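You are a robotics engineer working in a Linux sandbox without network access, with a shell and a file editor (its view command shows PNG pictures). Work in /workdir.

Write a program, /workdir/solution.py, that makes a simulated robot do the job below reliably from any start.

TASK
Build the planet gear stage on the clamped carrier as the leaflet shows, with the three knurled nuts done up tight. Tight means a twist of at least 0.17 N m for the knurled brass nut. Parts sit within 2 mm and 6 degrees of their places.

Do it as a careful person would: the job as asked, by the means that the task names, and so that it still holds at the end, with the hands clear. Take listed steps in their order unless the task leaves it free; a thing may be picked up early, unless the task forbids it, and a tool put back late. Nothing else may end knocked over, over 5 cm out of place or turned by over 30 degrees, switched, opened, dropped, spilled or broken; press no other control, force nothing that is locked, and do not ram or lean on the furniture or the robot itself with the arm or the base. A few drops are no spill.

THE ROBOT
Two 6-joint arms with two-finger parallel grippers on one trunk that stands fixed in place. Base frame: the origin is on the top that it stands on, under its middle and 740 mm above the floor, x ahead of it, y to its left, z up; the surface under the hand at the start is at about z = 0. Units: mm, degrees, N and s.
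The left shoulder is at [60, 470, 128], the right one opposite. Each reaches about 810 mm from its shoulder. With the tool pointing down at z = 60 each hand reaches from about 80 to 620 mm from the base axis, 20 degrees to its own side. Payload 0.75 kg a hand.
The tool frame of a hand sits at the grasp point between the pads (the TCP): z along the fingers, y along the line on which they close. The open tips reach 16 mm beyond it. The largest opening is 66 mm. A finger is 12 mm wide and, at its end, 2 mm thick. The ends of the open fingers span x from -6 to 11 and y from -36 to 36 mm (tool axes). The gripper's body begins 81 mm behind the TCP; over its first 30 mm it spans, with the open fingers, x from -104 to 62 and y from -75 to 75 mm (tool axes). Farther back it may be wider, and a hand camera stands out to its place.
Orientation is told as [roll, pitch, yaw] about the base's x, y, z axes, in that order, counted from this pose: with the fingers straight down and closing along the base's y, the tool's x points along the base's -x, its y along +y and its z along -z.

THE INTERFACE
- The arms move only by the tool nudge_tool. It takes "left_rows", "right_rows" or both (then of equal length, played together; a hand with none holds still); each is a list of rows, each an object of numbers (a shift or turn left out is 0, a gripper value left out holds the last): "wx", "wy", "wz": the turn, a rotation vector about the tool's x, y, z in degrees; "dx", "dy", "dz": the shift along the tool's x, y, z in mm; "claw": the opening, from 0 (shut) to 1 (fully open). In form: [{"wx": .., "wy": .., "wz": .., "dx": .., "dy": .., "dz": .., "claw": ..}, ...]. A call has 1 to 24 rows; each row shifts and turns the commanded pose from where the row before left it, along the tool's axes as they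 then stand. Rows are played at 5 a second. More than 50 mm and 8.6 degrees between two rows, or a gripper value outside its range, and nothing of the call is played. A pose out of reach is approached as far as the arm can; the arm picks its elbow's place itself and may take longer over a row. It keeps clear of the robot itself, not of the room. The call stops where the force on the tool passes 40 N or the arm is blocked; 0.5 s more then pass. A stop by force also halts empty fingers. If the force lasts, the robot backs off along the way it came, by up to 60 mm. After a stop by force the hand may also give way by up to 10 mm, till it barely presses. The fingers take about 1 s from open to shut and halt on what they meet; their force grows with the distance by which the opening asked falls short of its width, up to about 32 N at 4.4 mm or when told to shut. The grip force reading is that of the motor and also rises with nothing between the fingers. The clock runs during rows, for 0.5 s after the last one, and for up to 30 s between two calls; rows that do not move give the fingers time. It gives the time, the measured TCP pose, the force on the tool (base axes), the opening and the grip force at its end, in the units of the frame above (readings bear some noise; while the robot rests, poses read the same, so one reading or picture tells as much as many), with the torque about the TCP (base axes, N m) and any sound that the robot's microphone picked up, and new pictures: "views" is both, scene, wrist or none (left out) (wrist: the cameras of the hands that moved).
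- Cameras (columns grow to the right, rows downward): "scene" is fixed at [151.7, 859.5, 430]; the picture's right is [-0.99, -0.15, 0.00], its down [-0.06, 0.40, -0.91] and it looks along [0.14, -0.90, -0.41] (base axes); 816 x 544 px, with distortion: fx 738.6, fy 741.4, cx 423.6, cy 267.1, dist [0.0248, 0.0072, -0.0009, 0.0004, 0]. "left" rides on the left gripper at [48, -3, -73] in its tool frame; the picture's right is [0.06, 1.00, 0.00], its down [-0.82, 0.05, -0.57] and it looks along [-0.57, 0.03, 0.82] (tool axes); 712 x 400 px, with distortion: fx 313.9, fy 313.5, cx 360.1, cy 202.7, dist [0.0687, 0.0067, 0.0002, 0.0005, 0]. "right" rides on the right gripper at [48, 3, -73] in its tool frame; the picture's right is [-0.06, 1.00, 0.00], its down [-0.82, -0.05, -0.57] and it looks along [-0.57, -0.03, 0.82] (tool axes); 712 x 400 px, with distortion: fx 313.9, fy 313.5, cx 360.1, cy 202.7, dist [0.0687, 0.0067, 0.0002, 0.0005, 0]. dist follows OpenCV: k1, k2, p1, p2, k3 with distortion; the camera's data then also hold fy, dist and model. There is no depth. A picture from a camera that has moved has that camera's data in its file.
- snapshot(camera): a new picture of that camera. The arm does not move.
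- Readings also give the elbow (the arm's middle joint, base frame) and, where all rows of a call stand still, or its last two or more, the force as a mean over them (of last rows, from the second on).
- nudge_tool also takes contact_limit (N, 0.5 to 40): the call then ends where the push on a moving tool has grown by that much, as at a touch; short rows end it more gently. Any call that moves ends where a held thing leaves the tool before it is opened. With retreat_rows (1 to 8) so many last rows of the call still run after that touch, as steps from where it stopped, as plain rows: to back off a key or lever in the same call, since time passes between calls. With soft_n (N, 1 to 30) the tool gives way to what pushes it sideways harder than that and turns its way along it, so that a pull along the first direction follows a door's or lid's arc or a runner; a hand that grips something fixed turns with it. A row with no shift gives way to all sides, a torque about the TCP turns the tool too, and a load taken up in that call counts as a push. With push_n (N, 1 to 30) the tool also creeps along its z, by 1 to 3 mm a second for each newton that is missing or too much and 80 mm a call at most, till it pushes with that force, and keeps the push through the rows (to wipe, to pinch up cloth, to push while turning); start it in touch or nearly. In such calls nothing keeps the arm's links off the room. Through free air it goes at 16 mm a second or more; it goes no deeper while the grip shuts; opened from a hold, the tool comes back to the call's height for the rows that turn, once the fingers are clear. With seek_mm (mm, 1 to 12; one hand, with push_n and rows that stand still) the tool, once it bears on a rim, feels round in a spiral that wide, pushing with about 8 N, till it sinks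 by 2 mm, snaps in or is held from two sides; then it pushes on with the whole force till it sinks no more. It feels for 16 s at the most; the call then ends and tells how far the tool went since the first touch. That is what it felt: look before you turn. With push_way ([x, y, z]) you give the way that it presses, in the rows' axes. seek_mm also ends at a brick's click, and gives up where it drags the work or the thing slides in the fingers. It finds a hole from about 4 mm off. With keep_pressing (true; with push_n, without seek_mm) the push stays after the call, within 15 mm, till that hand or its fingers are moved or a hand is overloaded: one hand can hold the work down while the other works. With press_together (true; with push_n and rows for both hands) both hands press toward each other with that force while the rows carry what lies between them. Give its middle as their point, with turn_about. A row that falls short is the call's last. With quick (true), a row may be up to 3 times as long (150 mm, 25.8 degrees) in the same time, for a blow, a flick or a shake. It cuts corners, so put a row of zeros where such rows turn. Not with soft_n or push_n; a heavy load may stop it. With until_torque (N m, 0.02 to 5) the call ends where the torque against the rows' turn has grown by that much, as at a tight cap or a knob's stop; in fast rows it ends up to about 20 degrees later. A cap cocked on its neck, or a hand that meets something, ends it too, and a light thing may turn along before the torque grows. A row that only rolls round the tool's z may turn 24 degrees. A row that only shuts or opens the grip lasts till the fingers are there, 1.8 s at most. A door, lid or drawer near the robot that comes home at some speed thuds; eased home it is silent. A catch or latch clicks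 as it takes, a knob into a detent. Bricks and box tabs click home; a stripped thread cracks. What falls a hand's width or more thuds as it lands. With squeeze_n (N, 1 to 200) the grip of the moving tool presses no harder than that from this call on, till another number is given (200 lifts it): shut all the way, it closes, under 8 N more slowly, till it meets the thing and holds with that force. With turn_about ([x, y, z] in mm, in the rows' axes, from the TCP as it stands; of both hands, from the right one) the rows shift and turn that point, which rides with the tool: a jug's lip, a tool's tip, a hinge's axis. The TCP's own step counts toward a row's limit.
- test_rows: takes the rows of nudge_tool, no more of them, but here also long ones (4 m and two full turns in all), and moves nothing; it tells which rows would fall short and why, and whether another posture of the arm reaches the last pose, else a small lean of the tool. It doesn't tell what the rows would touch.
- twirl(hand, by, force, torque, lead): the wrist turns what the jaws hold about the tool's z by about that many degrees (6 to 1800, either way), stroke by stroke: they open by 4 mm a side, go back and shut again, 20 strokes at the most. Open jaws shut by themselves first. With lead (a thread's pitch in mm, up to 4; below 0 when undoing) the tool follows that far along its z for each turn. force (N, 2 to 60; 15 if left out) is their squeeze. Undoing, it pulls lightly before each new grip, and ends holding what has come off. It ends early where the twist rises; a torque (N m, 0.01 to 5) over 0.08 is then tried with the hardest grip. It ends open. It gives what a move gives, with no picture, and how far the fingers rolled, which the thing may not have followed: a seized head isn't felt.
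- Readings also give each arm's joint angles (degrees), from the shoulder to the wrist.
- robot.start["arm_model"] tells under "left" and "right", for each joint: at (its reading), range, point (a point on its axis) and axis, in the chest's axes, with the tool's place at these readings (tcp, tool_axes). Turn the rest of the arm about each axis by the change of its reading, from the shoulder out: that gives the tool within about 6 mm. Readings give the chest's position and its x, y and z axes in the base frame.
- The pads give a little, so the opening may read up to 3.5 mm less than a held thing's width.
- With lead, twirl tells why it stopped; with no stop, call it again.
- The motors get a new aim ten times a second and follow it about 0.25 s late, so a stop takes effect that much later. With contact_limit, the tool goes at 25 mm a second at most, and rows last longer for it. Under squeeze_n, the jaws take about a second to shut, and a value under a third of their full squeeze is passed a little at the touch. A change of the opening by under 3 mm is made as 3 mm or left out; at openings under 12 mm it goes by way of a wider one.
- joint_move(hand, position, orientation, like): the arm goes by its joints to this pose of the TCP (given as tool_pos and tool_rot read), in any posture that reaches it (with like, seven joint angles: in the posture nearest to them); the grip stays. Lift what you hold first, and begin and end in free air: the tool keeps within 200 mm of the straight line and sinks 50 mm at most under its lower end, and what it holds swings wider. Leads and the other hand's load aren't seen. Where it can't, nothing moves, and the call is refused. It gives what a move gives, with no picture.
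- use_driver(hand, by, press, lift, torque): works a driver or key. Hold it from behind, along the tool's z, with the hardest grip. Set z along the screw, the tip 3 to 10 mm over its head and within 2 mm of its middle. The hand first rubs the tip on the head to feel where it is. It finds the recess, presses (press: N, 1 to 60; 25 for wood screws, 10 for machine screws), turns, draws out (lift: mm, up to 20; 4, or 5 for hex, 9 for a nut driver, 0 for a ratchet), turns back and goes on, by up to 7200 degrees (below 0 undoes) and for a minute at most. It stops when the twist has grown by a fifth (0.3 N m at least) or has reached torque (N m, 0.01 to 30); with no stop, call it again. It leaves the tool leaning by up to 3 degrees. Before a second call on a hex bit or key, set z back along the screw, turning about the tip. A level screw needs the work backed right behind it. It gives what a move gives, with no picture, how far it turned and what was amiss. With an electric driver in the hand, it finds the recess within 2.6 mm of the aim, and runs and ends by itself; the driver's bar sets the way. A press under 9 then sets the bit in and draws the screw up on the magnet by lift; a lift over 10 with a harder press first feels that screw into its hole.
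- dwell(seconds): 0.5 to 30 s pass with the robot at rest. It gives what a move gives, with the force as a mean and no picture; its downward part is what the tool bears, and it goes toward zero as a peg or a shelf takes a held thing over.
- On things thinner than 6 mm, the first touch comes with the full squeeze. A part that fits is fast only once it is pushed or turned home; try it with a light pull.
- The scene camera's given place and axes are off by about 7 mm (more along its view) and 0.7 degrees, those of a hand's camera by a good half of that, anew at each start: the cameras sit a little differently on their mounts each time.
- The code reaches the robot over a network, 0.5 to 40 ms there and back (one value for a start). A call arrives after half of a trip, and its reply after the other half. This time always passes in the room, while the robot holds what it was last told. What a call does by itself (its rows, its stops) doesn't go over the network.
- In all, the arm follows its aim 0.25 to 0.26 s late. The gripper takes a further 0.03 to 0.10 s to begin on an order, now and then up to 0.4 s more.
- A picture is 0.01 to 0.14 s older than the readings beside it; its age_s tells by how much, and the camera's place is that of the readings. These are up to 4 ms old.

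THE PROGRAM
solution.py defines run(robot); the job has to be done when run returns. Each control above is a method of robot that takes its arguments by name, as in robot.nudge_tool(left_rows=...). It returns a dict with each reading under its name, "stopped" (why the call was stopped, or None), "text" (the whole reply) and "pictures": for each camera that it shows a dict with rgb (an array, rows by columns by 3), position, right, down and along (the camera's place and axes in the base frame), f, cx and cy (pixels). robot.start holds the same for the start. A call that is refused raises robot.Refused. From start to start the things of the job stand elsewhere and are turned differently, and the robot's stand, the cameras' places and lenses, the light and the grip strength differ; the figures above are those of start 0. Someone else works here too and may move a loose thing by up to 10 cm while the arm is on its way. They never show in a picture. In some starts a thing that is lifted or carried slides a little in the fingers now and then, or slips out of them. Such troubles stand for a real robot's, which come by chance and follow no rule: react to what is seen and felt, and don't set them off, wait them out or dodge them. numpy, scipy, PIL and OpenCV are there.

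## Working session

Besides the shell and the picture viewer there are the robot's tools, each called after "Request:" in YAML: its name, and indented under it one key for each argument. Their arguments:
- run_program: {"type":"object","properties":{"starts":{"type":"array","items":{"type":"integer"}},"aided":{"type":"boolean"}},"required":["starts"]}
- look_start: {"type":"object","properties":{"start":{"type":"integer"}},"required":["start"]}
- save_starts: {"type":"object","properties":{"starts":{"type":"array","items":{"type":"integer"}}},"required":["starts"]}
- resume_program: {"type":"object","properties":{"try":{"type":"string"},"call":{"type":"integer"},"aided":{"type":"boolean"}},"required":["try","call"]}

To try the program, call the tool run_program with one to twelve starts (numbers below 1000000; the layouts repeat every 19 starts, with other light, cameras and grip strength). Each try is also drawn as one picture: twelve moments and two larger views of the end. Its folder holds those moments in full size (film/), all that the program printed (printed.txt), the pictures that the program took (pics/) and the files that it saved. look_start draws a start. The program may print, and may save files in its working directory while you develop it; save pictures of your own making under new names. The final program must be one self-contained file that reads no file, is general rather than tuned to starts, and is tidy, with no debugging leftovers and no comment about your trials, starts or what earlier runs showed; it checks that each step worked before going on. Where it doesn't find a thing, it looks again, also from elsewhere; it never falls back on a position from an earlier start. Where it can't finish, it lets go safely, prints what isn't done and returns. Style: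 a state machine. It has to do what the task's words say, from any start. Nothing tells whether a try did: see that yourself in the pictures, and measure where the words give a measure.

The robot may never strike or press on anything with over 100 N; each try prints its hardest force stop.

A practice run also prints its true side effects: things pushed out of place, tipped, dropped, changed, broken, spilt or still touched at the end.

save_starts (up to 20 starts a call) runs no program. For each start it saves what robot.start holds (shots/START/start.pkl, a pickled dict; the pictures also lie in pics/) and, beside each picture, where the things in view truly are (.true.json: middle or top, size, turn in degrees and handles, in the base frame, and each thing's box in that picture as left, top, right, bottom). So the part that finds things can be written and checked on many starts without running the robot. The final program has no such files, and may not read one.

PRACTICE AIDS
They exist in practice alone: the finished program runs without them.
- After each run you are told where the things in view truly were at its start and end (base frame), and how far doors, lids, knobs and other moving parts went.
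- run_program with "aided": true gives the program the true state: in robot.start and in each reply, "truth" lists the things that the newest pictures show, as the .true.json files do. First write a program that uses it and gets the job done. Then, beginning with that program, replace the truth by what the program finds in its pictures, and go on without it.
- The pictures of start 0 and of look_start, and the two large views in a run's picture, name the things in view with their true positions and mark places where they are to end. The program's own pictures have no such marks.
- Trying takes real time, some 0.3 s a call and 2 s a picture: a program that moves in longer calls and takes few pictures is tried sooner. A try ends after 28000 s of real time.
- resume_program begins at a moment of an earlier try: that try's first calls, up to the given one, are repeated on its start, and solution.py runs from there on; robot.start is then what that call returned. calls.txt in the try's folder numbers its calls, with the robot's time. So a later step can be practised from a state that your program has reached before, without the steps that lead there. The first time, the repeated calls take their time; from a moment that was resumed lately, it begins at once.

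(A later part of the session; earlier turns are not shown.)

```bash
cd /workdir && cat src/80_job.py
```

```text
# ---------------------------------------------------------------- the job

class State(Enum):
    LOCATE = auto()     # find the carrier
    CALIBRATE = auto()  # show it to both hands' cameras
    SEARCH = auto()     # look over the table
    CHOOSE = auto()     # pick a part for the next slot, and a way to take it
    INSPECT = auto()    # look at a toppled part from above and from the side
    APPROACH = auto()   # bring the hand over the part and make sure of it
    GRASP = auto()
    CARRY = auto()
    SET_DOWN = auto()   # leave the part where, or as, it is better to take
    INSERT = auto()     # feel for the hole, pin or stud
    LOWER = auto()      # bring the part down to its seat and let go
    START_NUT = auto()  # turn a nut onto its thread before the fingers first let go of it
    REACH_NUT = auto()  # bring the hand that can turn it best over it
    TURN_NUT = auto()   # one stroke of the wrist
    CHECK = auto()      # see that the part sits
    PRESS = auto()
    LOST = auto()       # the part has left the fingers
    BACK_OFF = auto()   # a move was stopped
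    END = auto()


class Job:
    """The state machine; each state is the method of its name, which returns the next state."""

    SCATTER = [0.4, 0.4, 0.4, 0.12, 0.12, 0.08]     # of the carrier's seen pose, beyond what the calibration explains
    SNUG = 0.17             # N m, as read: a nut that resists so much has met its seat
    TIGHT = 0.23            # N m, as read: the twist asked for, and what the wrist's friction may add
    PATIENCE = 24           # setbacks for one slot

    def __init__(self, robot):
        self.calibration = Calibration()
        self.arms = [Arm(robot, hand, self.calibration) for hand in HANDS]
        self.table = Table(self.calibration)
        self.survey = Survey(self.arms)
        self.planner = Planner(self.arms, self.table)
        self.state, self.resume = State.LOCATE, State.LOCATE
        self.todo, self.built = leaflet(), CARRIER
        self.arm = None         # the one at work
        self.move = None
        self.held = None        # the pose of the part in the fingers, in the tool's axes
        self.seen = None        # the pose in which the part was last seen on the carrier
        self.setbacks = self.searches = self.presses = 0
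        self.turned = 0.0       # degrees through which the nut at hand has been run down
        self.stalls = []        # the greatest twist of each stroke in which it stood fast
        self.trouble = None

    def run(self):
        while self.state is not State.END:
            self.step()
        self.end()

    def step(self):
        try:
            self.state = getattr(self, self.state.name.lower())()
        except Slipped:
            self.state = self.setback(State.LOST, 'it slipped from the fingers')
        except Blocked as blocked:
            if self.state is not State.BACK_OFF:
                self.resume = self.state
            self.state = self.setback(State.BACK_OFF, str(blocked))

    def setback(self, state, trouble):
        self.setbacks, self.trouble = self.setbacks + 1, trouble
        return state if self.setbacks < self.PATIENCE else State.END

    # ---- where things are

    @property
    def slot(self):
        return self.todo[0]

    @property
    def carrier(self):
        return self.calibration.carrier

    def standing(self, part):
        return shifted(part.frame, self.calibration.table * UP)

    @property
    def grasp_pose(self):
        return self.standing(self.move.part) @ self.move.hold

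    def slot_pose(self, height):
        return self.slot.frame(self.carrier, height, self.move.turn)

    def aim(self, height):
        """The tool's pose that puts the foot of the held part at a height in its slot."""
        return self.slot_pose(height) @ inverse(self.held)

    @property
    def height(self):
        return (self.arm.tool @ self.held)[2, 3] - self.calibration.table

    @property
    def seen_height(self):
        return self.seen[2, 3] - self.calibration.table

    @property
    def offset(self):
        return norm((self.arm.tool @ self.held)[:2, 3] - self.slot_pose(0)[:2, 3])

    # ---- looking

    def see_carrier(self, view, shape=None):
        cover = [] if self.held is None else [(self.slot.kind.shape, self.arm.tool @ self.held)]
        return self.arm.sight(view, shape or self.built, self.carrier, True, self.SCATTER, 0.3, cover).score >= 0.3

    def see_part(self, view):
        """Finds the part that is to be taken anew; tells whether it is there."""
        part = self.move.part
        if part.lying:
            return settle(view, part, 4) > 0.4
        scatter = [0.3, 0.3, 0.8, 1, 1, 3 if part.period else 0.1]
        fit = self.arm.sight(view, part.shape, shifted(part.middle, self.calibration.table * UP), False, scatter, 0.25)
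        if fit.score >= 0.25:
            part.place = self.calibration.watched[:2, 3]
            part.face(fit.pose)
        return fit.score >= 0.25

    def see_held(self, view):
        """Finds how the part sits in the fingers, also if it has slid."""
        part, tool = self.move.part, self.arm.tool
        pinch = pose(None, apply(inverse(self.held), [3, 0, TIP - part.kind.hold / 2]))
        shape = part.shape.moved(*(UP * part.kind.height / 2 - pinch[:3, 3]))
        axes = np.kron(np.eye(2), tool[:3, :3])
        roll = 5 if part.kind is RING else 1.5
        near, far = (view.find(shape, tool @ self.held @ pinch, axes @ np.diag(np.square(spread)) @ axes.T)
                     for spread in ([1, 0.5, 1, roll / 2, 2, 1.5], [3, 0.7, 4.5, roll, 10, 4]))
        fit = far if far.score > near.score + 0.08 else near
        if fit.score > 0.3:
            self.held = inverse(tool) @ fit.pose @ inverse(pinch)

    def see_work(self):
        view = self.arm.view()
        self.see_carrier(view)
        self.see_held(view)

    def see_placed(self, view, height, leeway):
        """The fit of the part that was let go at about this height in its slot."""
        spread = np.diag(np.square([1.0, 1, leeway, 2, 2, 2]))
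        return view.find(self.slot.kind.shape, self.slot_pose(height), spread, [(self.built, self.carrier)])

    # ---- moving

    def use(self, arm):
        """Puts an arm to work, after the other has made room."""
        for other in self.arms:
            if other is not arm and self.arm is not arm:
                self.arm = other
                self.travel(outlook(other, 0, 230, 0), opening=FULL_OPENING)
        self.arm = arm

    def hand_points(self):
        points = np.vstack([BODY, finger_points(self.arm.opening)])
        if self.held is not None:
            points = np.vstack([points, apply(self.held, self.slot.kind.hoops).reshape(-1, 3)[::3]])
        return points

    def too_low(self, tool):
        """By how much the hand or its load would hang under the height of travel."""
        return CLEAR - apply(tool, self.hand_points())[:, 2].min()

    def travel(self, target, opening=None, look=False):
        """Goes to a pose at the height of travel, and round whatever stands higher."""
        arm = self.arm
        if self.too_low(arm.tool) > 15:
            arm.rise(self.too_low(arm.tool))
        if not arm.anchored:
            arm.anchor()
        descends = self.too_low(target) > 15
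        over = arm.within_reach(shifted(target, UP * self.too_low(target) * descends))
        inward = self.planner.inward(arm, over, self.hand_points())
        arm.go(over, inward=inward, opening=opening, look=look and not descends)
        if descends:
            arm.go(arm.within_reach(target), pace=20, look=look)

    def home_in(self, target, aside, below, above):
        """Dips to a pose, which target() gives, until the tool is near enough; tells whether it is."""
        for _ in range(5):
            miss = self.arm.tool[:3, 3] - target()[:3, 3]
            if norm(miss[:2]) < aside and -below < miss[2] < above:
                return True
            self.arm.dip(target(), rise=10 * (miss[2] < 8))
            self.arm.learn_lag(target())
        return norm(self.arm.tool[:3, 3] - target()[:3, 3]) < 2 * aside

    def let_go(self, opening):
        self.arm.grip(opening)
        self.held = None

    # ---- the states

    def locate(self):
        self.use(self.arms[1])
        self.survey.suspect(0.05, np.array([290.0, 0.0]), 110)
        while not self.survey.done:
            arm, tool = self.survey.next_view(self.arm)
            self.use(arm)
            self.travel(tool, opening=FULL_OPENING, look=True)
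            arm.find_mount()
            frame = locate_carrier(arm.view())
            if frame is not None:
                self.calibration.state[Calibration.CARRIER] = (*frame[:2, 3], 0, yaw_of(frame))
                if self.see_carrier(arm.view()):
                    return State.CALIBRATE
        self.trouble = 'the carrier was not found'
        return State.END

    def calibrate(self):
        for arm in sorted(self.arms, key=lambda arm: arm is not self.arm):
            self.use(arm)
            for back, height in ((130, 200), (50, 120)):
                out = unit((self.carrier[:3, 3] - arm.chain.shoulder) * (1, 1, 0))
                tool = pose(rot([0, 0, bearing_of(out)]) @ TOOL_DOWN, self.carrier[:3, 3] - back * out + height * UP)
                tools = np.array([shifted(tool, (ahead, 0, 0)) for ahead in range(0, 100, 5)])
                self.travel(tools[np.argmax(arm.margins(tools)[:, 0] > 2)], opening=FULL_OPENING, look=True)
                if back > 100:
                    arm.find_mount()
                view = arm.view()
                self.see_carrier(view)
                self.table.take_in(view)
        self.survey.suspect(1.0)
        return State.SEARCH

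    def lacks(self, kind):
        return len(self.table.credible(kind)) < sum(slot.kind is kind for slot in self.todo)

    def search(self):
        """The first search covers the whole table; later ones end when the part is found."""
        while not self.survey.done and (not self.searches or self.lacks(self.slot.kind)):
            arm, tool = self.survey.next_view(self.arm)
            self.use(arm)
            self.travel(tool, opening=FULL_OPENING, look=True)
            self.table.take_in(arm.view())
        self.searches += 1
        return State.CHOOSE

    def choose(self):
        if not self.todo:
            return State.END
        kind = self.slot.kind
        parts = self.table.credible(kind)[:sum(slot.kind is kind for slot in self.todo)]
        parts = [part for part in parts if part.score > min(0.3, parts[0].score / 2)]
        self.move = self.planner.fetch(self.slot, self.built, parts, self.arm)
        if np.isfinite(self.move.cost):
            return State.INSPECT if self.move.part.tilt and not self.move.part.inspected else State.APPROACH
        self.setbacks += 5
        self.table.toppled = kind
        self.table.parts = [part for part in self.table.parts if part not in parts]
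        self.survey.suspect(1.0)
        return self.setback(State.SEARCH, 'it lies out of reach' if parts else 'it was not found')

    def inspect(self):
        part = self.move.part
        above = self.look_at(part.middle[:3, 3], [-UP], sorted(self.arms, key=lambda arm: arm is not self.arm))
        sides = [np.r_[polar(1, aligned(above, part, 15).heading + turn), -1] for turn in (-90, 90)]
        seen = examine([above, self.look_at(part.middle[:3, 3], sides, [self.arm])], part)
        if seen.score < 0.4:
            return self.missing('it was not where it had been seen')
        self.table.forget(part)
        self.table.parts.append(replace(seen, score=2.0, inspected=True))
        return self.setback(State.CHOOSE, 'it could not be stood up')

    def look_at(self, place, ways, arms):
        arm, tool = self.planner.overlook(place, ways, arms)
        self.use(arm)
        self.travel(tool, opening=FULL_OPENING, look=True)
        return arm.view()

    def approach(self):
        move, part = self.move, self.move.part
        self.use(move.arm)
        self.travel(self.grasp_pose @ HOVER @ pose(None, [30 * part.lying, 0, 0]), opening=FULL_OPENING, look=True)
        view = self.arm.view()
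        if not (settle(view, part, 8) > 0.45 if part.lying else self.confirms(view)):
            return self.missing('it was not where it had been seen')
        self.calibration.watch(part.place, 5)
        self.see_part(view)
        over = apply(part.frame, part.kind.hoops)[..., 2].max() - apply(self.grasp_pose, [3, 0, TIP])[2] + 10
        self.arm.go(shifted(self.grasp_pose, over * UP), pace=25, opening=part.span + 24, look=True)
        return State.GRASP if self.see_part(self.arm.view()) else self.missing('it was not where it had been seen')

    def confirms(self, view):
        """Whether the view shows the part that is to be taken, rather than nothing or something else."""
        part = self.move.part
        seen = [other for other in self.table.take_in(view) if overlap(other, part)]
        fits = settle(view, part, 8) > 0.35 or any(map(part.resembles, seen))
        return fits and all(part.resembles(other) or other.score < max(part.score + 0.15, 0.45) for other in seen)

    def missing(self, trouble):
        """The part is not where, or not as, it was seen."""
        part = self.move.part
        self.table.parts = [other for other in self.table.parts if not part.resembles(other)]
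        self.table.toppled = part.kind
        self.planner.shunned.append((self.move.arm, self.grasp_pose))
        self.survey.suspect(0.3, part.place)
        return self.setback(State.SEARCH, trouble)

    def grasp(self):
        arm, part, hold = self.arm, self.move.part, self.move.hold
        arm.dip(self.grasp_pose, look=True)
        self.see_part(arm.view())
        arm.learn_lag(self.grasp_pose)
        self.home_in(lambda: self.grasp_pose, 2.0, 2.5, 1.5)
        arm.grip(0, squeeze_n=200)
        if not part.width - 4 < arm.opening < part.width + 3:
            self.let_go(part.span + 16)
            return self.missing('the fingers did not close on it')
        arm.laden = True
        self.table.forget(part)
        self.held = inverse(arm.tool) @ self.standing(part)
        self.held[1, 3] -= apply(self.held @ hold, [3, 0, TIP - 3])[1]
        arm.rise(max(self.too_low(arm.tool), 30), look=True)
        self.see_held(arm.view())
        return State.SET_DOWN if self.move.rest else State.CARRY

    def set_down(self):
        arm, rest = self.arm, self.move.rest

        def target():
            return self.standing(rest) @ inverse(self.held)

        self.travel(shifted(target(), 25 * UP), look=True)
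        self.see_held(arm.view())
        for attempt in range(4):
            arm.dip(shifted(target(), -UP * (1 + attempt)), rise=10 * (attempt > 0))
            if arm.tool[2, 3] < target()[2, 3] + 1.5:
                break
        place = (arm.tool @ self.held @ pose(None, UP * rest.kind.height / 2))[:2, 3]
        self.let_go(arm.opening + 18)
        arm.rise(40, pace=15)
        self.table.parts.append(replace(rest, tilt=rest.tilt * (rest.tilt > 45), place=place, score=1.0))
        return self.setback(State.CHOOSE, 'it could not be set down so that a hand can fit it')

    def carry(self):
        self.travel(self.aim(CLEAR), look=True)
        self.see_work()
        self.arm.go(self.arm.within_reach(self.aim(self.slot.clear)), pace=15, look=True)
        self.see_work()
        return State.INSERT

    @property
    def entered(self):
        return self.height < self.slot.entry - (2.0 if self.slot.kind is NUT else 2.5) and self.offset < 3.5

    def insert(self):
        """Dips the part at its hole; where it lands on the rim, small rounds shake it in."""
        arm, entry = self.arm, self.slot.entry
        arm.dip(self.aim(entry + 4), rise=12, look=True)
        self.see_work()
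        arm.learn_lag(self.aim(entry + 4))
        for attempt in range(8):
            arm.dip(self.aim(entry - 5), rise=15 * (attempt > 0))
            arm.learn_lag(self.aim(self.height))
            lag = arm.lag
            for turn in range(3):
                if self.entered or self.offset > (2.6 if self.slot.kind is RING else 1.6):
                    break
                self.wiggle(self.height - 6 - turn, 1.5 + turn / 2, turn > 0)
                arm.learn_lag(self.aim(self.height), 1)
            if self.entered:
                return State.START_NUT if self.slot.kind is NUT else State.LOWER
            arm.lag = lag
            if attempt % 2:
                arm.rise(8, pace=8, look=True)
                self.see_work()
        return self.start_over('it did not go in')

    def wiggle(self, height, circle, twists):
        """Pushes the held part down in a small round; a gear or the plate may also be turned to and fro."""
        twist = {PLANET: 8, RING: 5, SUN: 14, PLATE: 3}.get(self.slot.kind, 0) * twists
        self.arm.dip(self.aim(height), circle=circle, twist=twist, about=self.slot_pose(height)[:3, 3])

    def start_over(self, trouble):
        """Takes the held part back to the table, to be taken in another way."""
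        self.planner.shunned.append((self.arm, self.arm.tool))
        self.arm.rise(max(self.too_low(self.arm.tool), 10), pace=12)
        return self.setback(State.SET_DOWN if self.plan_rest() else State.END, trouble)

    def plan_rest(self):
        """Finds a place on the table for the held part."""
        way = Move(0.0, self.arm, replace(self.move.part, place=self.arm.tool[:2, 3]), inverse(self.held))
        self.move = replace(self.move, rest=self.planner.shift([way], {arm: 0.0 for arm in self.arms}).rest)
        return self.move.rest is not None

    def lower(self):
        arm, slot, stuck = self.arm, self.slot, 0
        while self.height > slot.loose + 1.2 and stuck < 5:
            before = self.height
            self.wiggle(max(before - 7 - stuck, slot.loose - 1 - 2 * stuck), (1.2 + 0.4 * stuck) * (stuck > 0), stuck > 1)
            arm.learn_lag(self.aim(self.height), 0.5)
            stuck = stuck + 1 if before - self.height < 1 else 0
        if self.height > slot.loose + 5 and slot.kind is not BEARING:
            arm.rise(max(self.too_low(arm.tool), 10), pace=8)
            return self.setback(State.CARRY, 'it jammed on its way down')
        arm.dip(self.aim(self.height))
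        self.let_go(slot.kind.width + 6)
        return State.CHECK

    def start_nut(self):
        arm = self.arm
        arm.dip(self.aim(self.height - 3))
        arm.roll(min(60, roll_allowed(lean_of(arm.tool)), arm.chain.room_to_roll(arm.angles, 1)), 12)
        if not self.entered:
            return self.setback(State.CARRY, 'it did not take the thread')
        self.seen, self.turned, self.stalls = self.slot_pose(self.height), 0.0, []
        self.let_go(NUT.width + 10)
        return State.REACH_NUT

    def reach_nut(self):
        move = self.planner.strokes(self.slot, self.built, self.arm)
        if not np.isfinite(move.cost):
            self.trouble = 'no hand can turn it'
            return State.END
        self.move = replace(move, part=self.move.part)
        self.use(move.arm)
        self.travel(shifted(self.stroke_start(), 22 * UP), opening=NUT.width + 10, look=True)
        return State.TURN_NUT

    def stroke_start(self):
        return self.slot_pose(self.seen_height) @ self.move.hold

    def turn_nut(self):
        arm, view = self.arm, self.arm.view()
        self.see_carrier(view)
        fit = self.see_placed(view, self.seen_height, 1.5)
        if fit.score < 0.3:
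            return self.setback(State.CHECK, 'it was not seen on its stud')
        self.seen = fit.pose
        if not self.home_in(self.stroke_start, 1.8, 1.5, 2.0):
            return self.setback(State.REACH_NUT, 'the hand did not get round it')
        start = arm.chain.room_to_roll(arm.angles, 1)
        arm.grip(0, squeeze_n=200)
        if arm.opening > NUT.width - 4:
            self.judge(self.stroke())
        kept_hold = arm.opening > NUT.width - 4
        arm.grip(NUT.width + 10)
        if self.tight:
            return State.CHECK
        if not kept_hold:
            return self.setback(State.REACH_NUT, 'the fingers came off it')
        if self.turned > 4500 or len(self.stalls) > 12:
            self.turned, self.stalls = 3000, self.stalls[:6]
            self.planner.shunned.append((arm, arm.tool))
            return self.setback(State.REACH_NUT, 'it did not come tight')
        arm.roll(arm.chain.room_to_roll(arm.angles, 1) - start, look=True)
        return State.TURN_NUT

    def stroke(self):
        """Turns the nut in the fingers, near its seat in steps; gives the twist after each of these.

        Fingers that slip on the knurl roll off it, so the stroke ends soon after the nut resists.
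        """
        arm, twists = self.arm, [0.0]
        free = 0 if self.stalls else np.clip((self.seen_height - self.slot.seat - 0.3) * 360 / PITCH, 0, self.move.span)
        if free:
            arm.roll(free)
        place, left = arm.tool[:2, 3], self.move.span - free
        while left > 4 and norm(arm.tool[:2, 3] - place) < 2:
            step = min(4.5 if self.stalls or max(twists[-3:]) > 0.13 else 12, left)
            arm.roll(step, step / 2.5, still=2)
            twists.append(arm.twist)
            left -= step
            if max(twists) > self.SNUG:
                left = min(left, 30)
            else:
                place = arm.tool[:2, 3]
        self.turned += self.move.span if max(twists) < self.SNUG else 60
        return np.array(twists[-8:])

    def judge(self, twists):
        """Takes note of a stroke in which the fingers rode over the knurl: the nut then holds all that they can give."""
        if twists.max() < 0.13:
            self.stalls = []
        elif twists.max() > self.SNUG and (np.maximum.accumulate(twists) - twists).max() > 0.05:
            self.stalls.append(twists.max())

    @property
    def tight(self):
        return len(self.stalls) >= 4 and max(self.stalls) > self.TIGHT

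    def check(self):
        """Looks at the part in its slot, if need be from several sides."""
        arm, slot = self.arm, self.slot
        arm.rise(max(CLEAR - apply(arm.tool, [3, 0, TIP])[2], 10), pace=15, look=True)
        for side in (-1, 1, None):
            view = arm.view()
            self.see_carrier(view)
            seated, raised = (self.see_placed(view, slot.seat + by, 3) for by in (0, 7))
            fit = raised if raised.score > seated.score + 0.1 else seated
            miss = step_between(self.slot_pose(slot.seat), fit.pose)
            if fit.score > 0.4 and norm(miss[:2]) < 3:
                break
            if side is None:
                return self.setback(State.LOST, 'it was not seen in its place')
            self.look_from(side)
        self.seen = fit.pose
        if slot.kind is NUT and not self.tight:
            return State.REACH_NUT
        if miss[2] > 3 and slot.kind is not NUT and self.presses < 3:
            return State.PRESS
        if miss[2] > 3:
            self.trouble = 'it stands too high'
            return State.END
        self.built = self.built + slot.kind.shape.moved(*slot.place, slot.seat, self.move.turn)
        self.todo, self.planner.shunned = self.todo[1:], []
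        self.setbacks, self.presses, self.trouble = 0, 0, None
        if self.todo and self.slot.kind is not slot.kind:
            self.table.toppled = None
        return State.CHOOSE

    def look_from(self, side):
        """Looks at the slot from the left or the right of where the hand is."""
        place = self.slot_pose(0)[:3, 3]
        tools = np.array([spun(self.arm.tool, side * turn, place) for turn in range(70, -1, -10)])
        self.travel(tools[np.argmax(self.arm.margins(tools).min(-1) > 1.5)], opening=FULL_OPENING, look=True)

    def press(self):
        """Pushes the part home with the fingertips."""
        arm, kind = self.arm, self.slot.kind
        top = self.slot_pose(self.seen_height + kind.hold) @ self.move.hold
        self.presses += 1
        arm.go(arm.within_reach(shifted(top, 22 * UP)), pace=15, opening=kind.straddle)
        self.home_in(lambda: shifted(top, 7 * UP), 1.5, 3, 4)
        for depth in (3, 8 + 5 * self.presses):
            arm.dip(shifted(top, -depth * UP))
        arm.dip(shifted(top, 2 * UP), opening=kind.width + 6)
        return State.CHECK

    def lost(self):
        arm = self.arm
        arm.grip(0)
        if self.held is not None and arm.opening > Arm.EMPTY:
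            arm.laden = True
            return State.SET_DOWN if self.move.rest else State.CARRY
        self.held = None
        self.table.toppled = self.slot.kind
        self.survey.suspect(0.3, arm.tool[:3, 3])
        return State.SEARCH

    def back_off(self):
        arm = self.arm
        self.planner.shunned.append((arm, self.grasp_pose if self.resume is State.APPROACH else arm.tool))
        if self.held is None and arm.opening < self.slot.kind.width + 4:
            arm.grip(self.slot.kind.width + 6)
        if self.too_low(arm.tool) > -15:
            arm.rise(self.too_low(arm.tool) + 20, pace=12)
        arm.anchor()
        if self.held is not None:
            return State.CARRY if self.setbacks % 2 and not self.move.rest or not self.plan_rest() else State.SET_DOWN
        if self.resume in (State.LOWER, State.START_NUT, State.REACH_NUT, State.TURN_NUT, State.CHECK, State.PRESS):
            return State.CHECK
        return self.resume if self.resume in (State.LOCATE, State.CALIBRATE, State.SEARCH) else State.CHOOSE

    def end(self):
        """Lets go of what is held, takes the hands clear, and says how far the job got."""
        for action in (self.put_away, lambda: self.use(None)):
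            try:
                action()
            except (Blocked, Slipped):
                self.held = None
        if self.todo:
            names = ', '.join(slot.kind.name for slot in self.todo)
            print(f'Not done: {names}. Stopped at the {self.slot.kind.name}, as {self.trouble}.')
        else:
            print('The stage is built and the three nuts are tight.')

    def put_away(self):
        trouble = self.trouble
        if self.held is not None and self.plan_rest():
            self.set_down()
        self.trouble = trouble


def run(robot):
    Job(robot).run()
```

```bash
cd /workdir && cat src/65_table.py src/70_plan.py
```

```text
# ---------------------------------------------------------------- the table

class Table:
    """What is known of the table: its loose parts, and how high other things rise on it."""

    CELL, CORNER, SIZE = 8.0, np.array([-200.0, -720.0]), (125, 181)
    LEVELS = (240, 190, 150, 115, 85, 60, 40, 25, 12, 0)
    DOUBT = 0.25        # what a view takes from a part's score; a view that shows the part adds its own

    def __init__(self, calibration):
        self.calibration = calibration
        self.parts = []
        self.built = CARRIER        # with what has been fitted to it
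        self.fitted = []
        self.stray = None           # the kind of which a part has fallen, or has been moved
        self.leads, self.blanks = [], []        # where it may be, and where it has been looked for in vain
        self.cells = self.CORNER + self.CELL * np.moveaxis(np.indices(self.SIZE), 0, -1)
        self.heights = np.full(self.SIZE, 300.0)

    def take_in(self, view):
        """Adds what a view shows; gives the parts in it."""
        carrier = self.calibration.carrier
        base = [(x * BASE[0], y * BASE[1], z) for x in (-1, 1) for y in (-1, 1) for z in (0, 12)]
        known = grown(filled([view.project(apply(carrier, base + hoop(40, STAGE_TOP)))], view.free.shape), 6)
        view.marked = view.marked & ~known | view.warm
        found = [part for part in spot_parts(view) if not self.on_carrier(part.place)]
        for lead in self.traces(view) if self.stray else ():
            self.add_lead(lead)
        self.carve(view, known | filled([piece for part in found for piece in part.pieces(view)], known.shape))
        for part in self.parts:
            if part.shown(view) > 0.95 and norm(part.frame[:3, 3] - view.eye) < 520:
                part.score -= self.DOUBT
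        for part in found:
            same = next(filter(part.resembles, self.parts), None)
            if same:
                same.place, same.score = (same.place + part.place) / 2, same.score + part.score
                same.face(part.frame)
            elif part.kind is self.stray:
                self.add_lead(replace(part))
            else:
                self.parts.append(replace(part, score=part.score - self.DOUBT))
        self.parts = [part for part in self.parts if part.score > 0]
        return found

    def on_carrier(self, place):
        return (abs(apply(inverse(self.calibration.carrier), [*place, 0])[:2]) < BASE - 4).all()

    def lose(self, kind):
        self.stray, self.leads, self.blanks = kind, [], []

    def add_lead(self, lead):
        same = next((other for other in self.leads if norm(other.place - lead.place) < 30), None)
        if same:
            same.score += lead.score
        elif all(norm(place - lead.place) > 25 for place in self.blanks):
            self.leads.append(lead)

    def blank_known(self, view, kind, but=None):
        """Takes from the view's free pixels those of known things that have the colour of a kind of part."""
        parts = [part for part in self.parts + self.fitted if part.score > 0.5 and (kind.grey or not part.kind.grey)]
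        pieces = [piece for part in parts if not (but and but.resembles(part)) for piece in part.pieces(view)]
        for x, y, _, radius, z0, z1 in CARRIER.tubes if kind.grey else ():
            pieces.append(view.project(apply(self.calibration.carrier, np.add(hoop(radius, z0) + hoop(radius, z1), (x, y, 0)))))
        return view.without(grown(filled(pieces, view.free.shape), 4))

    def traces(self, view):
        """Where the view shows the stray part's colour in a place that was seen bare before; scored by their size."""
        kind, view = self.stray, self.blank_known(view, self.stray)
        mask = (view.metals[int(kind.grey)] > 0.7) & (view.tint[..., 2] > -1.3) & view.free
        pixels = np.argwhere(mask)[:, ::-1]
        for level in self.LEVELS if len(pixels) else ():
            if level < view.eye[2] - 40:
                mask[tuple(pixels[self.under(self.heights, view.on_level(pixels, level + 3)) > level + 12].T[::-1])] = False
        for pixel, area in patches(view, cv2.morphologyEx(mask.astype(np.uint8), cv2.MORPH_OPEN, np.ones((2, 2))) > 0):
            ray = np.array([view.on_level(pixel, level + 8)[0] for level in range(60, -1, -4)])
            point = ray[np.argmax(self.support(ray) > ray[:, 2] - 10)]
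            distance = norm(point - view.eye)
            size = area * (distance / view.focal[0]) ** 2 / kind.area
            if distance < 520 and 0.15 < size < 3:
                yield Part(kind, 0, point[:2], score=min(size, 1 / size), level=self.support(point))

    def support(self, points):
        """The height of the carrier's broad surfaces, or of the table, under these points."""
        local = apply(inverse(self.calibration.carrier), points)
        levels = BASE_TOP * (abs(local[..., :2]) < BASE).all(-1)
        for x, y, inner, outer, _, top in self.built.tubes[self.built.tubes[:, 3] > 11]:
            apart = np.hypot(local[..., 0] - x, local[..., 1] - y)
            levels = np.maximum(levels, top * (apart < outer) * (apart >= inner))
        return levels

    def carve(self, view, known):
        """Lowers the heights wherever the view shows the bare table, or known things, through them."""
        doubtful = view.marked | (view.cast[..., 0] > 0.08) & (view.cast[..., 2] < 0) | (view.cast[..., 2] < -0.55)
        blocked = grown(doubtful & ~grown(known, 8) | ~view.free, 4)
        for level in self.LEVELS:
            pixels = view.project(np.insert(self.cells, 2, level + 3, axis=-1).reshape(-1, 3))
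            clear = view.shows(pixels)
            clear[clear] = ~blocked[tuple(np.round(pixels[clear]).astype(int).T[::-1])]
            self.heights[clear.reshape(self.SIZE) & (self.heights > level)] = level

    def forget(self, part):
        self.parts = [other for other in self.parts if not overlap(other, part)]

    def credible(self, kind):
        """The parts of a kind that the views bear out, the surest first."""
        parts = [part for part in self.parts if part.kind is kind and part.score > 0.12
                 and not any(overlap(part, other) and other.score > part.score for other in self.parts)]
        return sorted(parts, key=lambda part: -part.score)

    def relief(self, without=None):
        """How high things rise over each cell, with the carrier and the loose parts."""
        heights = self.heights.copy()
        local = (self.cells - self.calibration.carrier[:2, 3]) @ self.calibration.carrier[:2, :2]
        radius = np.linalg.norm(local, axis=-1)
        stamps = [((abs(local) < BASE + 4).all(-1), DISC), (radius < 58, DISC + 28), (radius < 44, STAGE_TOP)]
        for part in self.parts:
            if not (without and overlap(part, without)):
                points = apply(part.frame, part.kind.hoops).reshape(-1, 3)
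                reach = np.linalg.norm(points[:, :2] - part.place, axis=1).max() + 5
                stamps.append((np.linalg.norm(self.cells - part.place, axis=-1) < reach, points[:, 2].max()))
        for cells, height in stamps:
            heights[cells] = np.maximum(heights[cells], height)
        return heights

    def under(self, relief, points):
        index = np.clip(np.round((points[..., :2] - self.CORNER) / self.CELL).astype(int), 0, np.array(self.SIZE) - 1)
        return relief[index[..., 0], index[..., 1]]

    def widened(self, relief, by):
        size = 2 * round(by / self.CELL) + 1
        return cv2.dilate(relief, cv2.getStructuringElement(cv2.MORPH_ELLIPSE, (size, size)))

    def crowding(self, relief, points):
        """How badly each set of points runs into things or comes near them."""
        cost = 0.0
        for heights, weight in ((relief, 3.0), (self.widened(relief, 16), 0.7)):
            depth = np.clip((self.under(heights, points) - points[..., 2]) / 8, 0, 1)
            cost = cost + weight * (depth.max(-1) + 8 * depth.mean(-1))
        return cost


def outlook(arm, azimuth, radius, roll):
    """A pose from which the hand's camera looks over the table; azimuth counts towards the other arm."""
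    azimuth *= -np.sign(arm.chain.shoulder[1])
    turn = rot([0, 0, azimuth + roll]) @ TOOL_DOWN @ rot([0, 12, 0])
    return pose(turn, np.r_[arm.chain.shoulder[:2] + polar(radius, azimuth), 440] + HAND_LENGTH * turn[:, 2])


class Survey:
    """Keeps track of where a thing may lie unseen, and picks the views that show most of that."""

    def __init__(self, arms):
        self.spots = np.array([(x, y, 10.0) for x in range(-60, 701, 20) for y in range(-600, 601, 20)])
        apart = np.min([np.linalg.norm(self.spots[:, :2] - arm.chain.shoulder[:2], axis=1) for arm in arms], 0)
        self.area = (apart > 120) & (apart < 700) & (np.linalg.norm(self.spots, axis=1) > 90)
        self.doubt = np.zeros(len(self.spots))
        self.outlooks = [entry for arm in arms for entry in self.outlooks_of(arm)]

    def outlooks_of(self, arm):
        view = arm.view()
        room = cv2.distanceTransform(np.pad(view.free, 1).astype(np.uint8), cv2.DIST_L2, 3)
        for tool in [outlook(arm, azimuth, radius, roll) for azimuth in (-15, 10, 35, 55, 72)
                     for radius in (130, 220, 310, 400, 480) for roll in (-70, 0, 70)]:
            if arm.margins(tool).min() > 2:
                view.camera = tool @ arm.mount
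                u, v = np.clip(np.round(view.project(self.spots)) + 1, 0, np.array(room.shape[::-1]) - 1).astype(int).T
                distance = np.linalg.norm(self.spots - view.eye, axis=1)
                margin = room[v, u] * distance / view.focal[0]
                yield arm, tool, 0.9 * np.clip(margin / 40, 0, 1) * np.clip((620 - distance) / 170, 0, 1)

    def suspect(self, everywhere, near=None, spread=70.0):
        self.doubt = everywhere * self.area
        if near is not None:
            self.doubt = self.doubt + 30 * np.exp(-(np.linalg.norm(self.spots[:, :2] - near[:2], axis=1) / spread) ** 2 / 2)

    @property
    def done(self):
        return self.doubt[self.area].mean() < 0.05

    def next_view(self, active):
        """The arm and the pose that show most for the time that it takes to get there."""
        def worth(entry):
            arm, tool, shows = entry
            step = step_between(arm.tool, tool)
            return shows @ self.doubt / (3 + max(norm(step[:3]) / 150, norm(step[3:]) / 35) + 10 * (arm is not active))

        arm, tool, shows = max(self.outlooks, key=worth)
        self.doubt = self.doubt * (1 - shows)
        return arm, tool


def locate_carrier(view):
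    """The carrier's rough pose, from its blue base plate, or None."""
    tint = view.tint
    blue = (tint[..., 1] > 0.2) & (tint[..., 1] - tint[..., 0] > 0.38) & (tint[..., 2] > -1.5) & view.free
    blue = cv2.morphologyEx(blue.astype(np.uint8), cv2.MORPH_OPEN, np.ones((3, 3)))
    count, labels, stats, _ = cv2.connectedComponentsWithStats(grown(blue, 12).astype(np.uint8))
    for label in 1 + np.argsort(-stats[1:, cv2.CC_STAT_AREA])[:3]:
        pixels = np.argwhere((labels == label) & (blue > 0))[::4, ::-1]
        if len(pixels) < 50:
            break
        middle, size, angle = cv2.minAreaRect(view.on_level(pixels, 10)[:, :2].astype(np.float32))
        yaw = wrap(angle + 90 * (size[0] > size[1]), 180)
        fit = max((view.find(CARRIER, upright(*middle, 0, turn), np.diag(np.square([12.0, 12, 8, 3, 3, 4])))
                   for turn in (0, yaw, yaw + 180)), key=SCORE)
        if fit.score > 0.35:
            return fit.pose
    return None


# ---------------------------------------------------------------- choosing how to hold and move a part

CLEAR = 100.0           # height at which a hand and its load travel
RING_WALL = 46.6
ASKEW = 8.5             # by how much the line on which the fingers close may leave the level in a nut's stroke
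HOVER = pose(None, [0, 0, -110])    # from where the hand makes sure of a part, counted from where it takes it
GAZE = unit(np.array([-0.45, 0, 1]))    # a line of sight of the hand's camera that passes between the fingers
LEANS = np.arange(-60, 45, 4)       # about the line on which the fingers close; below 0 the camera's side is low


def grasp(kind, tilt, twist, lean):
    """The tool's pose in the frame of a part that rests with this tilt, as it takes it."""
    rest = kind.rest(tilt)
    if tilt % 180:
        point = apply(rest, [0, 0, kind.height - kind.hold / 2])
        point[2] = max(point[2] - 7, 1.0)
    else:
        point = np.array([0, RING_WALL * (kind is RING), kind.height - kind.hold])
    turn = rot([0, 0, twist]) @ TOOL_DOWN @ rot([0, lean, 0])
    lowest = 0.0 if kind is NUT and not lean else 3 - 4.5 * np.clip(lean / 30, -1, 1)
    return inverse(rest) @ pose(turn, point - turn @ [lowest, 0, TIP])


def grasps(kind, tilt):
    twists = range(0, 120, 20) if kind.period else (0, 180) if tilt or kind is RING else (0,)
    return np.array([grasp(kind, tilt, twist, lean) for twist in twists for lean in LEANS])


def headings(period, first=0.0):
    return first + np.arange(0, 360, period or 10)


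def poses(part, turns):
    return np.array([replace(part, heading=heading).frame for heading in turns])


def roll_allowed(lean):
    """How far a leaning tool may roll each way before its pads sit too askew on an upright nut."""
    return np.degrees(np.arcsin(np.sin(np.radians(ASKEW)) / np.sin(np.radians(lean)))) if lean > ASKEW else 360.0


@dataclass
class Move:
    """A way to take a part and to bring it to its slot, or else to another resting place."""

    cost: float
    arm: Arm = None
    part: Part = None
    hold: np.ndarray = None     # the tool's pose in the part's frame
    turn: float = 0.0           # the part's turn on the carrier
    rest: Part = None
    span: float = 0.0           # of a stroke, for a nut


class Planner:
    """Weighs the ways in which the arms can hold things; a cost of 1 is a slight drawback."""

    EASE = np.array([6.0, 10, 25, 60, 20, 110])         # each joint is at ease this far from its limits
    WEIGHTS = np.array([1.0, 1, 2, 1, 1, 0.8])
    DETOUR = 3.0                                        # the cost of setting a part down and taking it anew

    def __init__(self, arms, table):
        self.arms, self.table = arms, table
        self.shunned = []       # the arms and poses with which something has failed

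    def strain(self, arm, tools, lift):
        """How awkward each pose is for an arm that must come down to it from lift above; infinite if impossible."""
        margins = np.minimum(arm.margins(tools), arm.margins(shifted(tools, lift * UP)))
        cost = np.clip(1 - margins / self.EASE, 0, 1) @ self.WEIGHTS
        high = np.delete(arm.margins(shifted(tools, CLEAR * UP)), 2, axis=-1)
        for other, tool in self.shunned:
            alike = np.clip(np.einsum('...ij,ij', tools[..., :3, :3], tool[:3, :3]) - 2, 0, 1) ** 5
            cost = cost + 3 * alike * (other is arm) * (np.linalg.norm(tools[..., :3, 3] - tool[:3, 3], axis=-1) < 60)
        return np.where(np.minimum(margins.min(-1), high.min(-1) + 1) > 1.5, cost, np.inf)

    def body_cost(self, tools, relief):
        points = apply_all(shifted(tools, -10 * UP), BODY)
        return np.where(points[..., 2].min(-1) > -7, self.table.crowding(relief, points), np.inf)

    def at_table(self, arm, part, turns, holds, relief):
        """The cost of holding a resting part, for each hold and each heading."""
        tools = poses(part, turns) @ holds[:, None]
        cost = self.strain(arm, tools, 40) + np.where(lean_of(tools) < 61, lean_of(tools) / 25, np.inf)
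        cost[np.delete(arm.margins(tools @ HOVER), 2, axis=-1).min(-1) < 1] = np.inf
        tools = tools[np.isfinite(cost)]
        fingers = apply_all(shifted(tools, 2 * UP), finger_points(min(part.span + 20, FULL_OPENING)))
        cost[np.isfinite(cost)] += self.body_cost(tools, relief) + self.table.crowding(relief, fingers)
        return cost

    def at_carrier(self, arm, slot, built, holds, height, relief):
        """The cost of holding a part at a height in its slot, for each hold and each heading."""
        local = np.array([slot.frame(np.eye(4), height, turn) for turn in headings(slot.kind.period)]) @ holds[:, None]
        tools = self.table.calibration.carrier @ local
        lean = lean_of(tools)
        cost = self.strain(arm, tools, slot.clear - height) + np.where(lean < 41, lean / 8 + ((lean - 14).clip(0) / 7) ** 2, np.inf)
        able = np.isfinite(cost)
        if able.any():
            room = built.gap(apply_all(local[able], finger_points(slot.kind.width + 6))).min(-1)
            short = min(room.max(), 6) - room
            cost[able] += self.body_cost(tools[able], relief) + short.clip(0) / 2 + 2 * np.minimum(short, 1.5 - room).clip(0)
        return cost

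    def fetch(self, slot, built, parts, active):
        """The best move that brings one of the parts to the slot, or nearer to that."""
        holds, relief = grasps(slot.kind, 0), self.table.relief()
        placing = {arm: self.at_carrier(arm, slot, built, holds, slot.loose, relief) for arm in self.arms}
        best, picks = Move(np.inf), []
        for part in parts:
            holds, turns, relief = grasps(part.kind, part.tilt), headings(part.period, part.heading), self.table.relief(part)
            for arm in self.arms:
                picking = self.at_table(arm, part, turns, holds, relief) + 0.3 * (arm is not active)
                ways = [Move(costs.min(), arm, replace(part, heading=turns[costs.argmin()]), hold)
                        for costs, hold in zip(picking, holds)]
                picks.append([way for way in ways if np.isfinite(way.cost)])
                for way, costs in zip(ways, placing[arm] if not part.tilt else ()):
                    if way.cost + costs.min() < best.cost:
                        best = replace(way, cost=way.cost + costs.min(), turn=headings(part.period)[costs.argmin()])
        onward = {arm: cost.min() + self.DETOUR for arm, cost in placing.items()}
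        for ways in picks:
            if ways and min(onward.values()) + min(way.cost for way in ways) < best.cost:
                best = min(best, self.shift(ways, onward), key=lambda move: move.cost)
        return best

    def shift(self, ways, onward):
        """The best move to a free spot of the table for a part that one arm holds in one of these ways.

        onward is what it then costs each arm to bring the part from there to its slot.
        """
        arm, part, kind = ways[0].arm, ways[0].part, ways[0].part.kind
        holds, relief = np.array([way.hold for way in ways]), self.table.relief(part)
        spots = self.table.cells[::4, ::4][self.table.widened(relief, kind.radius + 40)[::4, ::4] < 20]
        over = np.array([pose(TOOL_DOWN, [*spot, 30]) for spot in spots]).reshape(-1, 4, 4)
        ease = {other: self.strain(other, over, 60) for other in self.arms}
        later = np.min([onward[other] + ease[other] for other in self.arms], 0) + np.linalg.norm(spots - part.place, axis=1) / 400
        lying = kind.tilts[1:2]
        askew = 0.4 * np.degrees(np.arctan2(kind.profile[0][0], kind.height / 2))
        best, tried = Move(np.inf), []
        for index in np.argsort(later + ease[arm]):
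            if len(tried) == 8:
                break
            if any(norm(spots[index] - spot) < 60 for spot in tried):
                continue
            tried.append(spots[index])
            for tilt in lying if part.tilt == 180 else (0, askew, *lying) if part.tilt else (0,):
                rest, turns = Part(kind, tilt, spots[index]), headings(0)
                cost = self.at_table(arm, rest, turns, holds, relief) + later[index] + 0.5 * (tilt == askew)
                cost += np.array([way.cost for way in ways])[:, None]
                if tilt in lying:
                    cost += 4 * self.DETOUR + self.at_table(arm, rest, turns, grasp(kind, tilt, 180, -44)[None], relief)
                way, turn = np.unravel_index(cost.argmin(), cost.shape)
                if cost.min() < best.cost:
                    best = replace(ways[way], cost=cost.min(), rest=replace(rest, heading=turns[turn]))
        return best

    def strokes(self, slot, built, active):
        """The best way to turn a nut on its stud by rolling the wrist; its hold is that at a stroke's start."""
        best, turns = Move(np.inf), headings(0)
        holds = np.array([pose(TOOL_DOWN @ rot([0, lean, 0]), UP * (NUT.height - NUT.hold / 2))
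                          @ pose(None, [-1, 0, NUT.hold / 2 - TIP]) for lean in LEANS])
        places = np.array([slot.frame(self.table.calibration.carrier, slot.seat, turn) for turn in turns])
        for arm in self.arms:
            for hold, lean, costs in zip(holds, abs(LEANS), self.at_carrier(arm, slot, built, holds, slot.seat, self.table.relief())):
                angles = arm.chain.solve(places @ hold) - arm.error
                back, on = (np.clip(arm.chain.room_to_roll(angles, way) - 4, 1, roll_allowed(lean)) for way in (-1, 1))
                costs = costs + 300 / (back + on) + 0.5 * (arm is not active)
                at = costs.argmin()
                if costs[at] < best.cost:
                    best = Move(costs[at], arm, None, hold @ upright(0, 0, 0, -back[at]), turns[at], span=back[at] + on[at])
        return best

    def overlook(self, place, ways, arms):
        """The arm and the pose from which a camera looks at a place from near, about along one of these ways."""
        turns = np.array([rot([0, 0, heading]) @ TOOL_DOWN @ rot([0, lean, 0])
                          for heading in range(0, 360, 15) for lean in range(-40, 31, 10)])
        amiss, options = np.degrees(np.arccos((turns @ GAZE @ unit(np.array(ways)).T).max(-1))), []
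        for rank, arm in enumerate(arms):
            tools = np.array([pose(turn, place - turn @ (arm.mount[:3, 3] + 200 * GAZE)) for turn in turns])
            costs = self.strain(arm, tools, 0) / 2 + self.body_cost(tools, self.table.relief()) + amiss / 10
            options.append((costs.min() + 0.7 * rank, arm, tools[costs.argmin()]))
        return min(options, key=lambda option: option[0])[1:]

    def inward(self, arm, target, points):
        """How far the arm should draw in on its way to a pose, for the sake of these points of the hand."""
        def cost(inward):
            tools = np.array(arm.path(arm.angles, arm.joints_for(target), inward, np.linspace(0, 1, 16)))
            past = np.clip(-arm.chain.margins(arm.chain.solve(tools)).min(), 0, 10)
            return self.table.crowding(relief, apply_all(tools, points)).sum() + 3 * past + inward / 100

        relief = self.table.relief()
        return min((0, 70, 150), key=cost)
```

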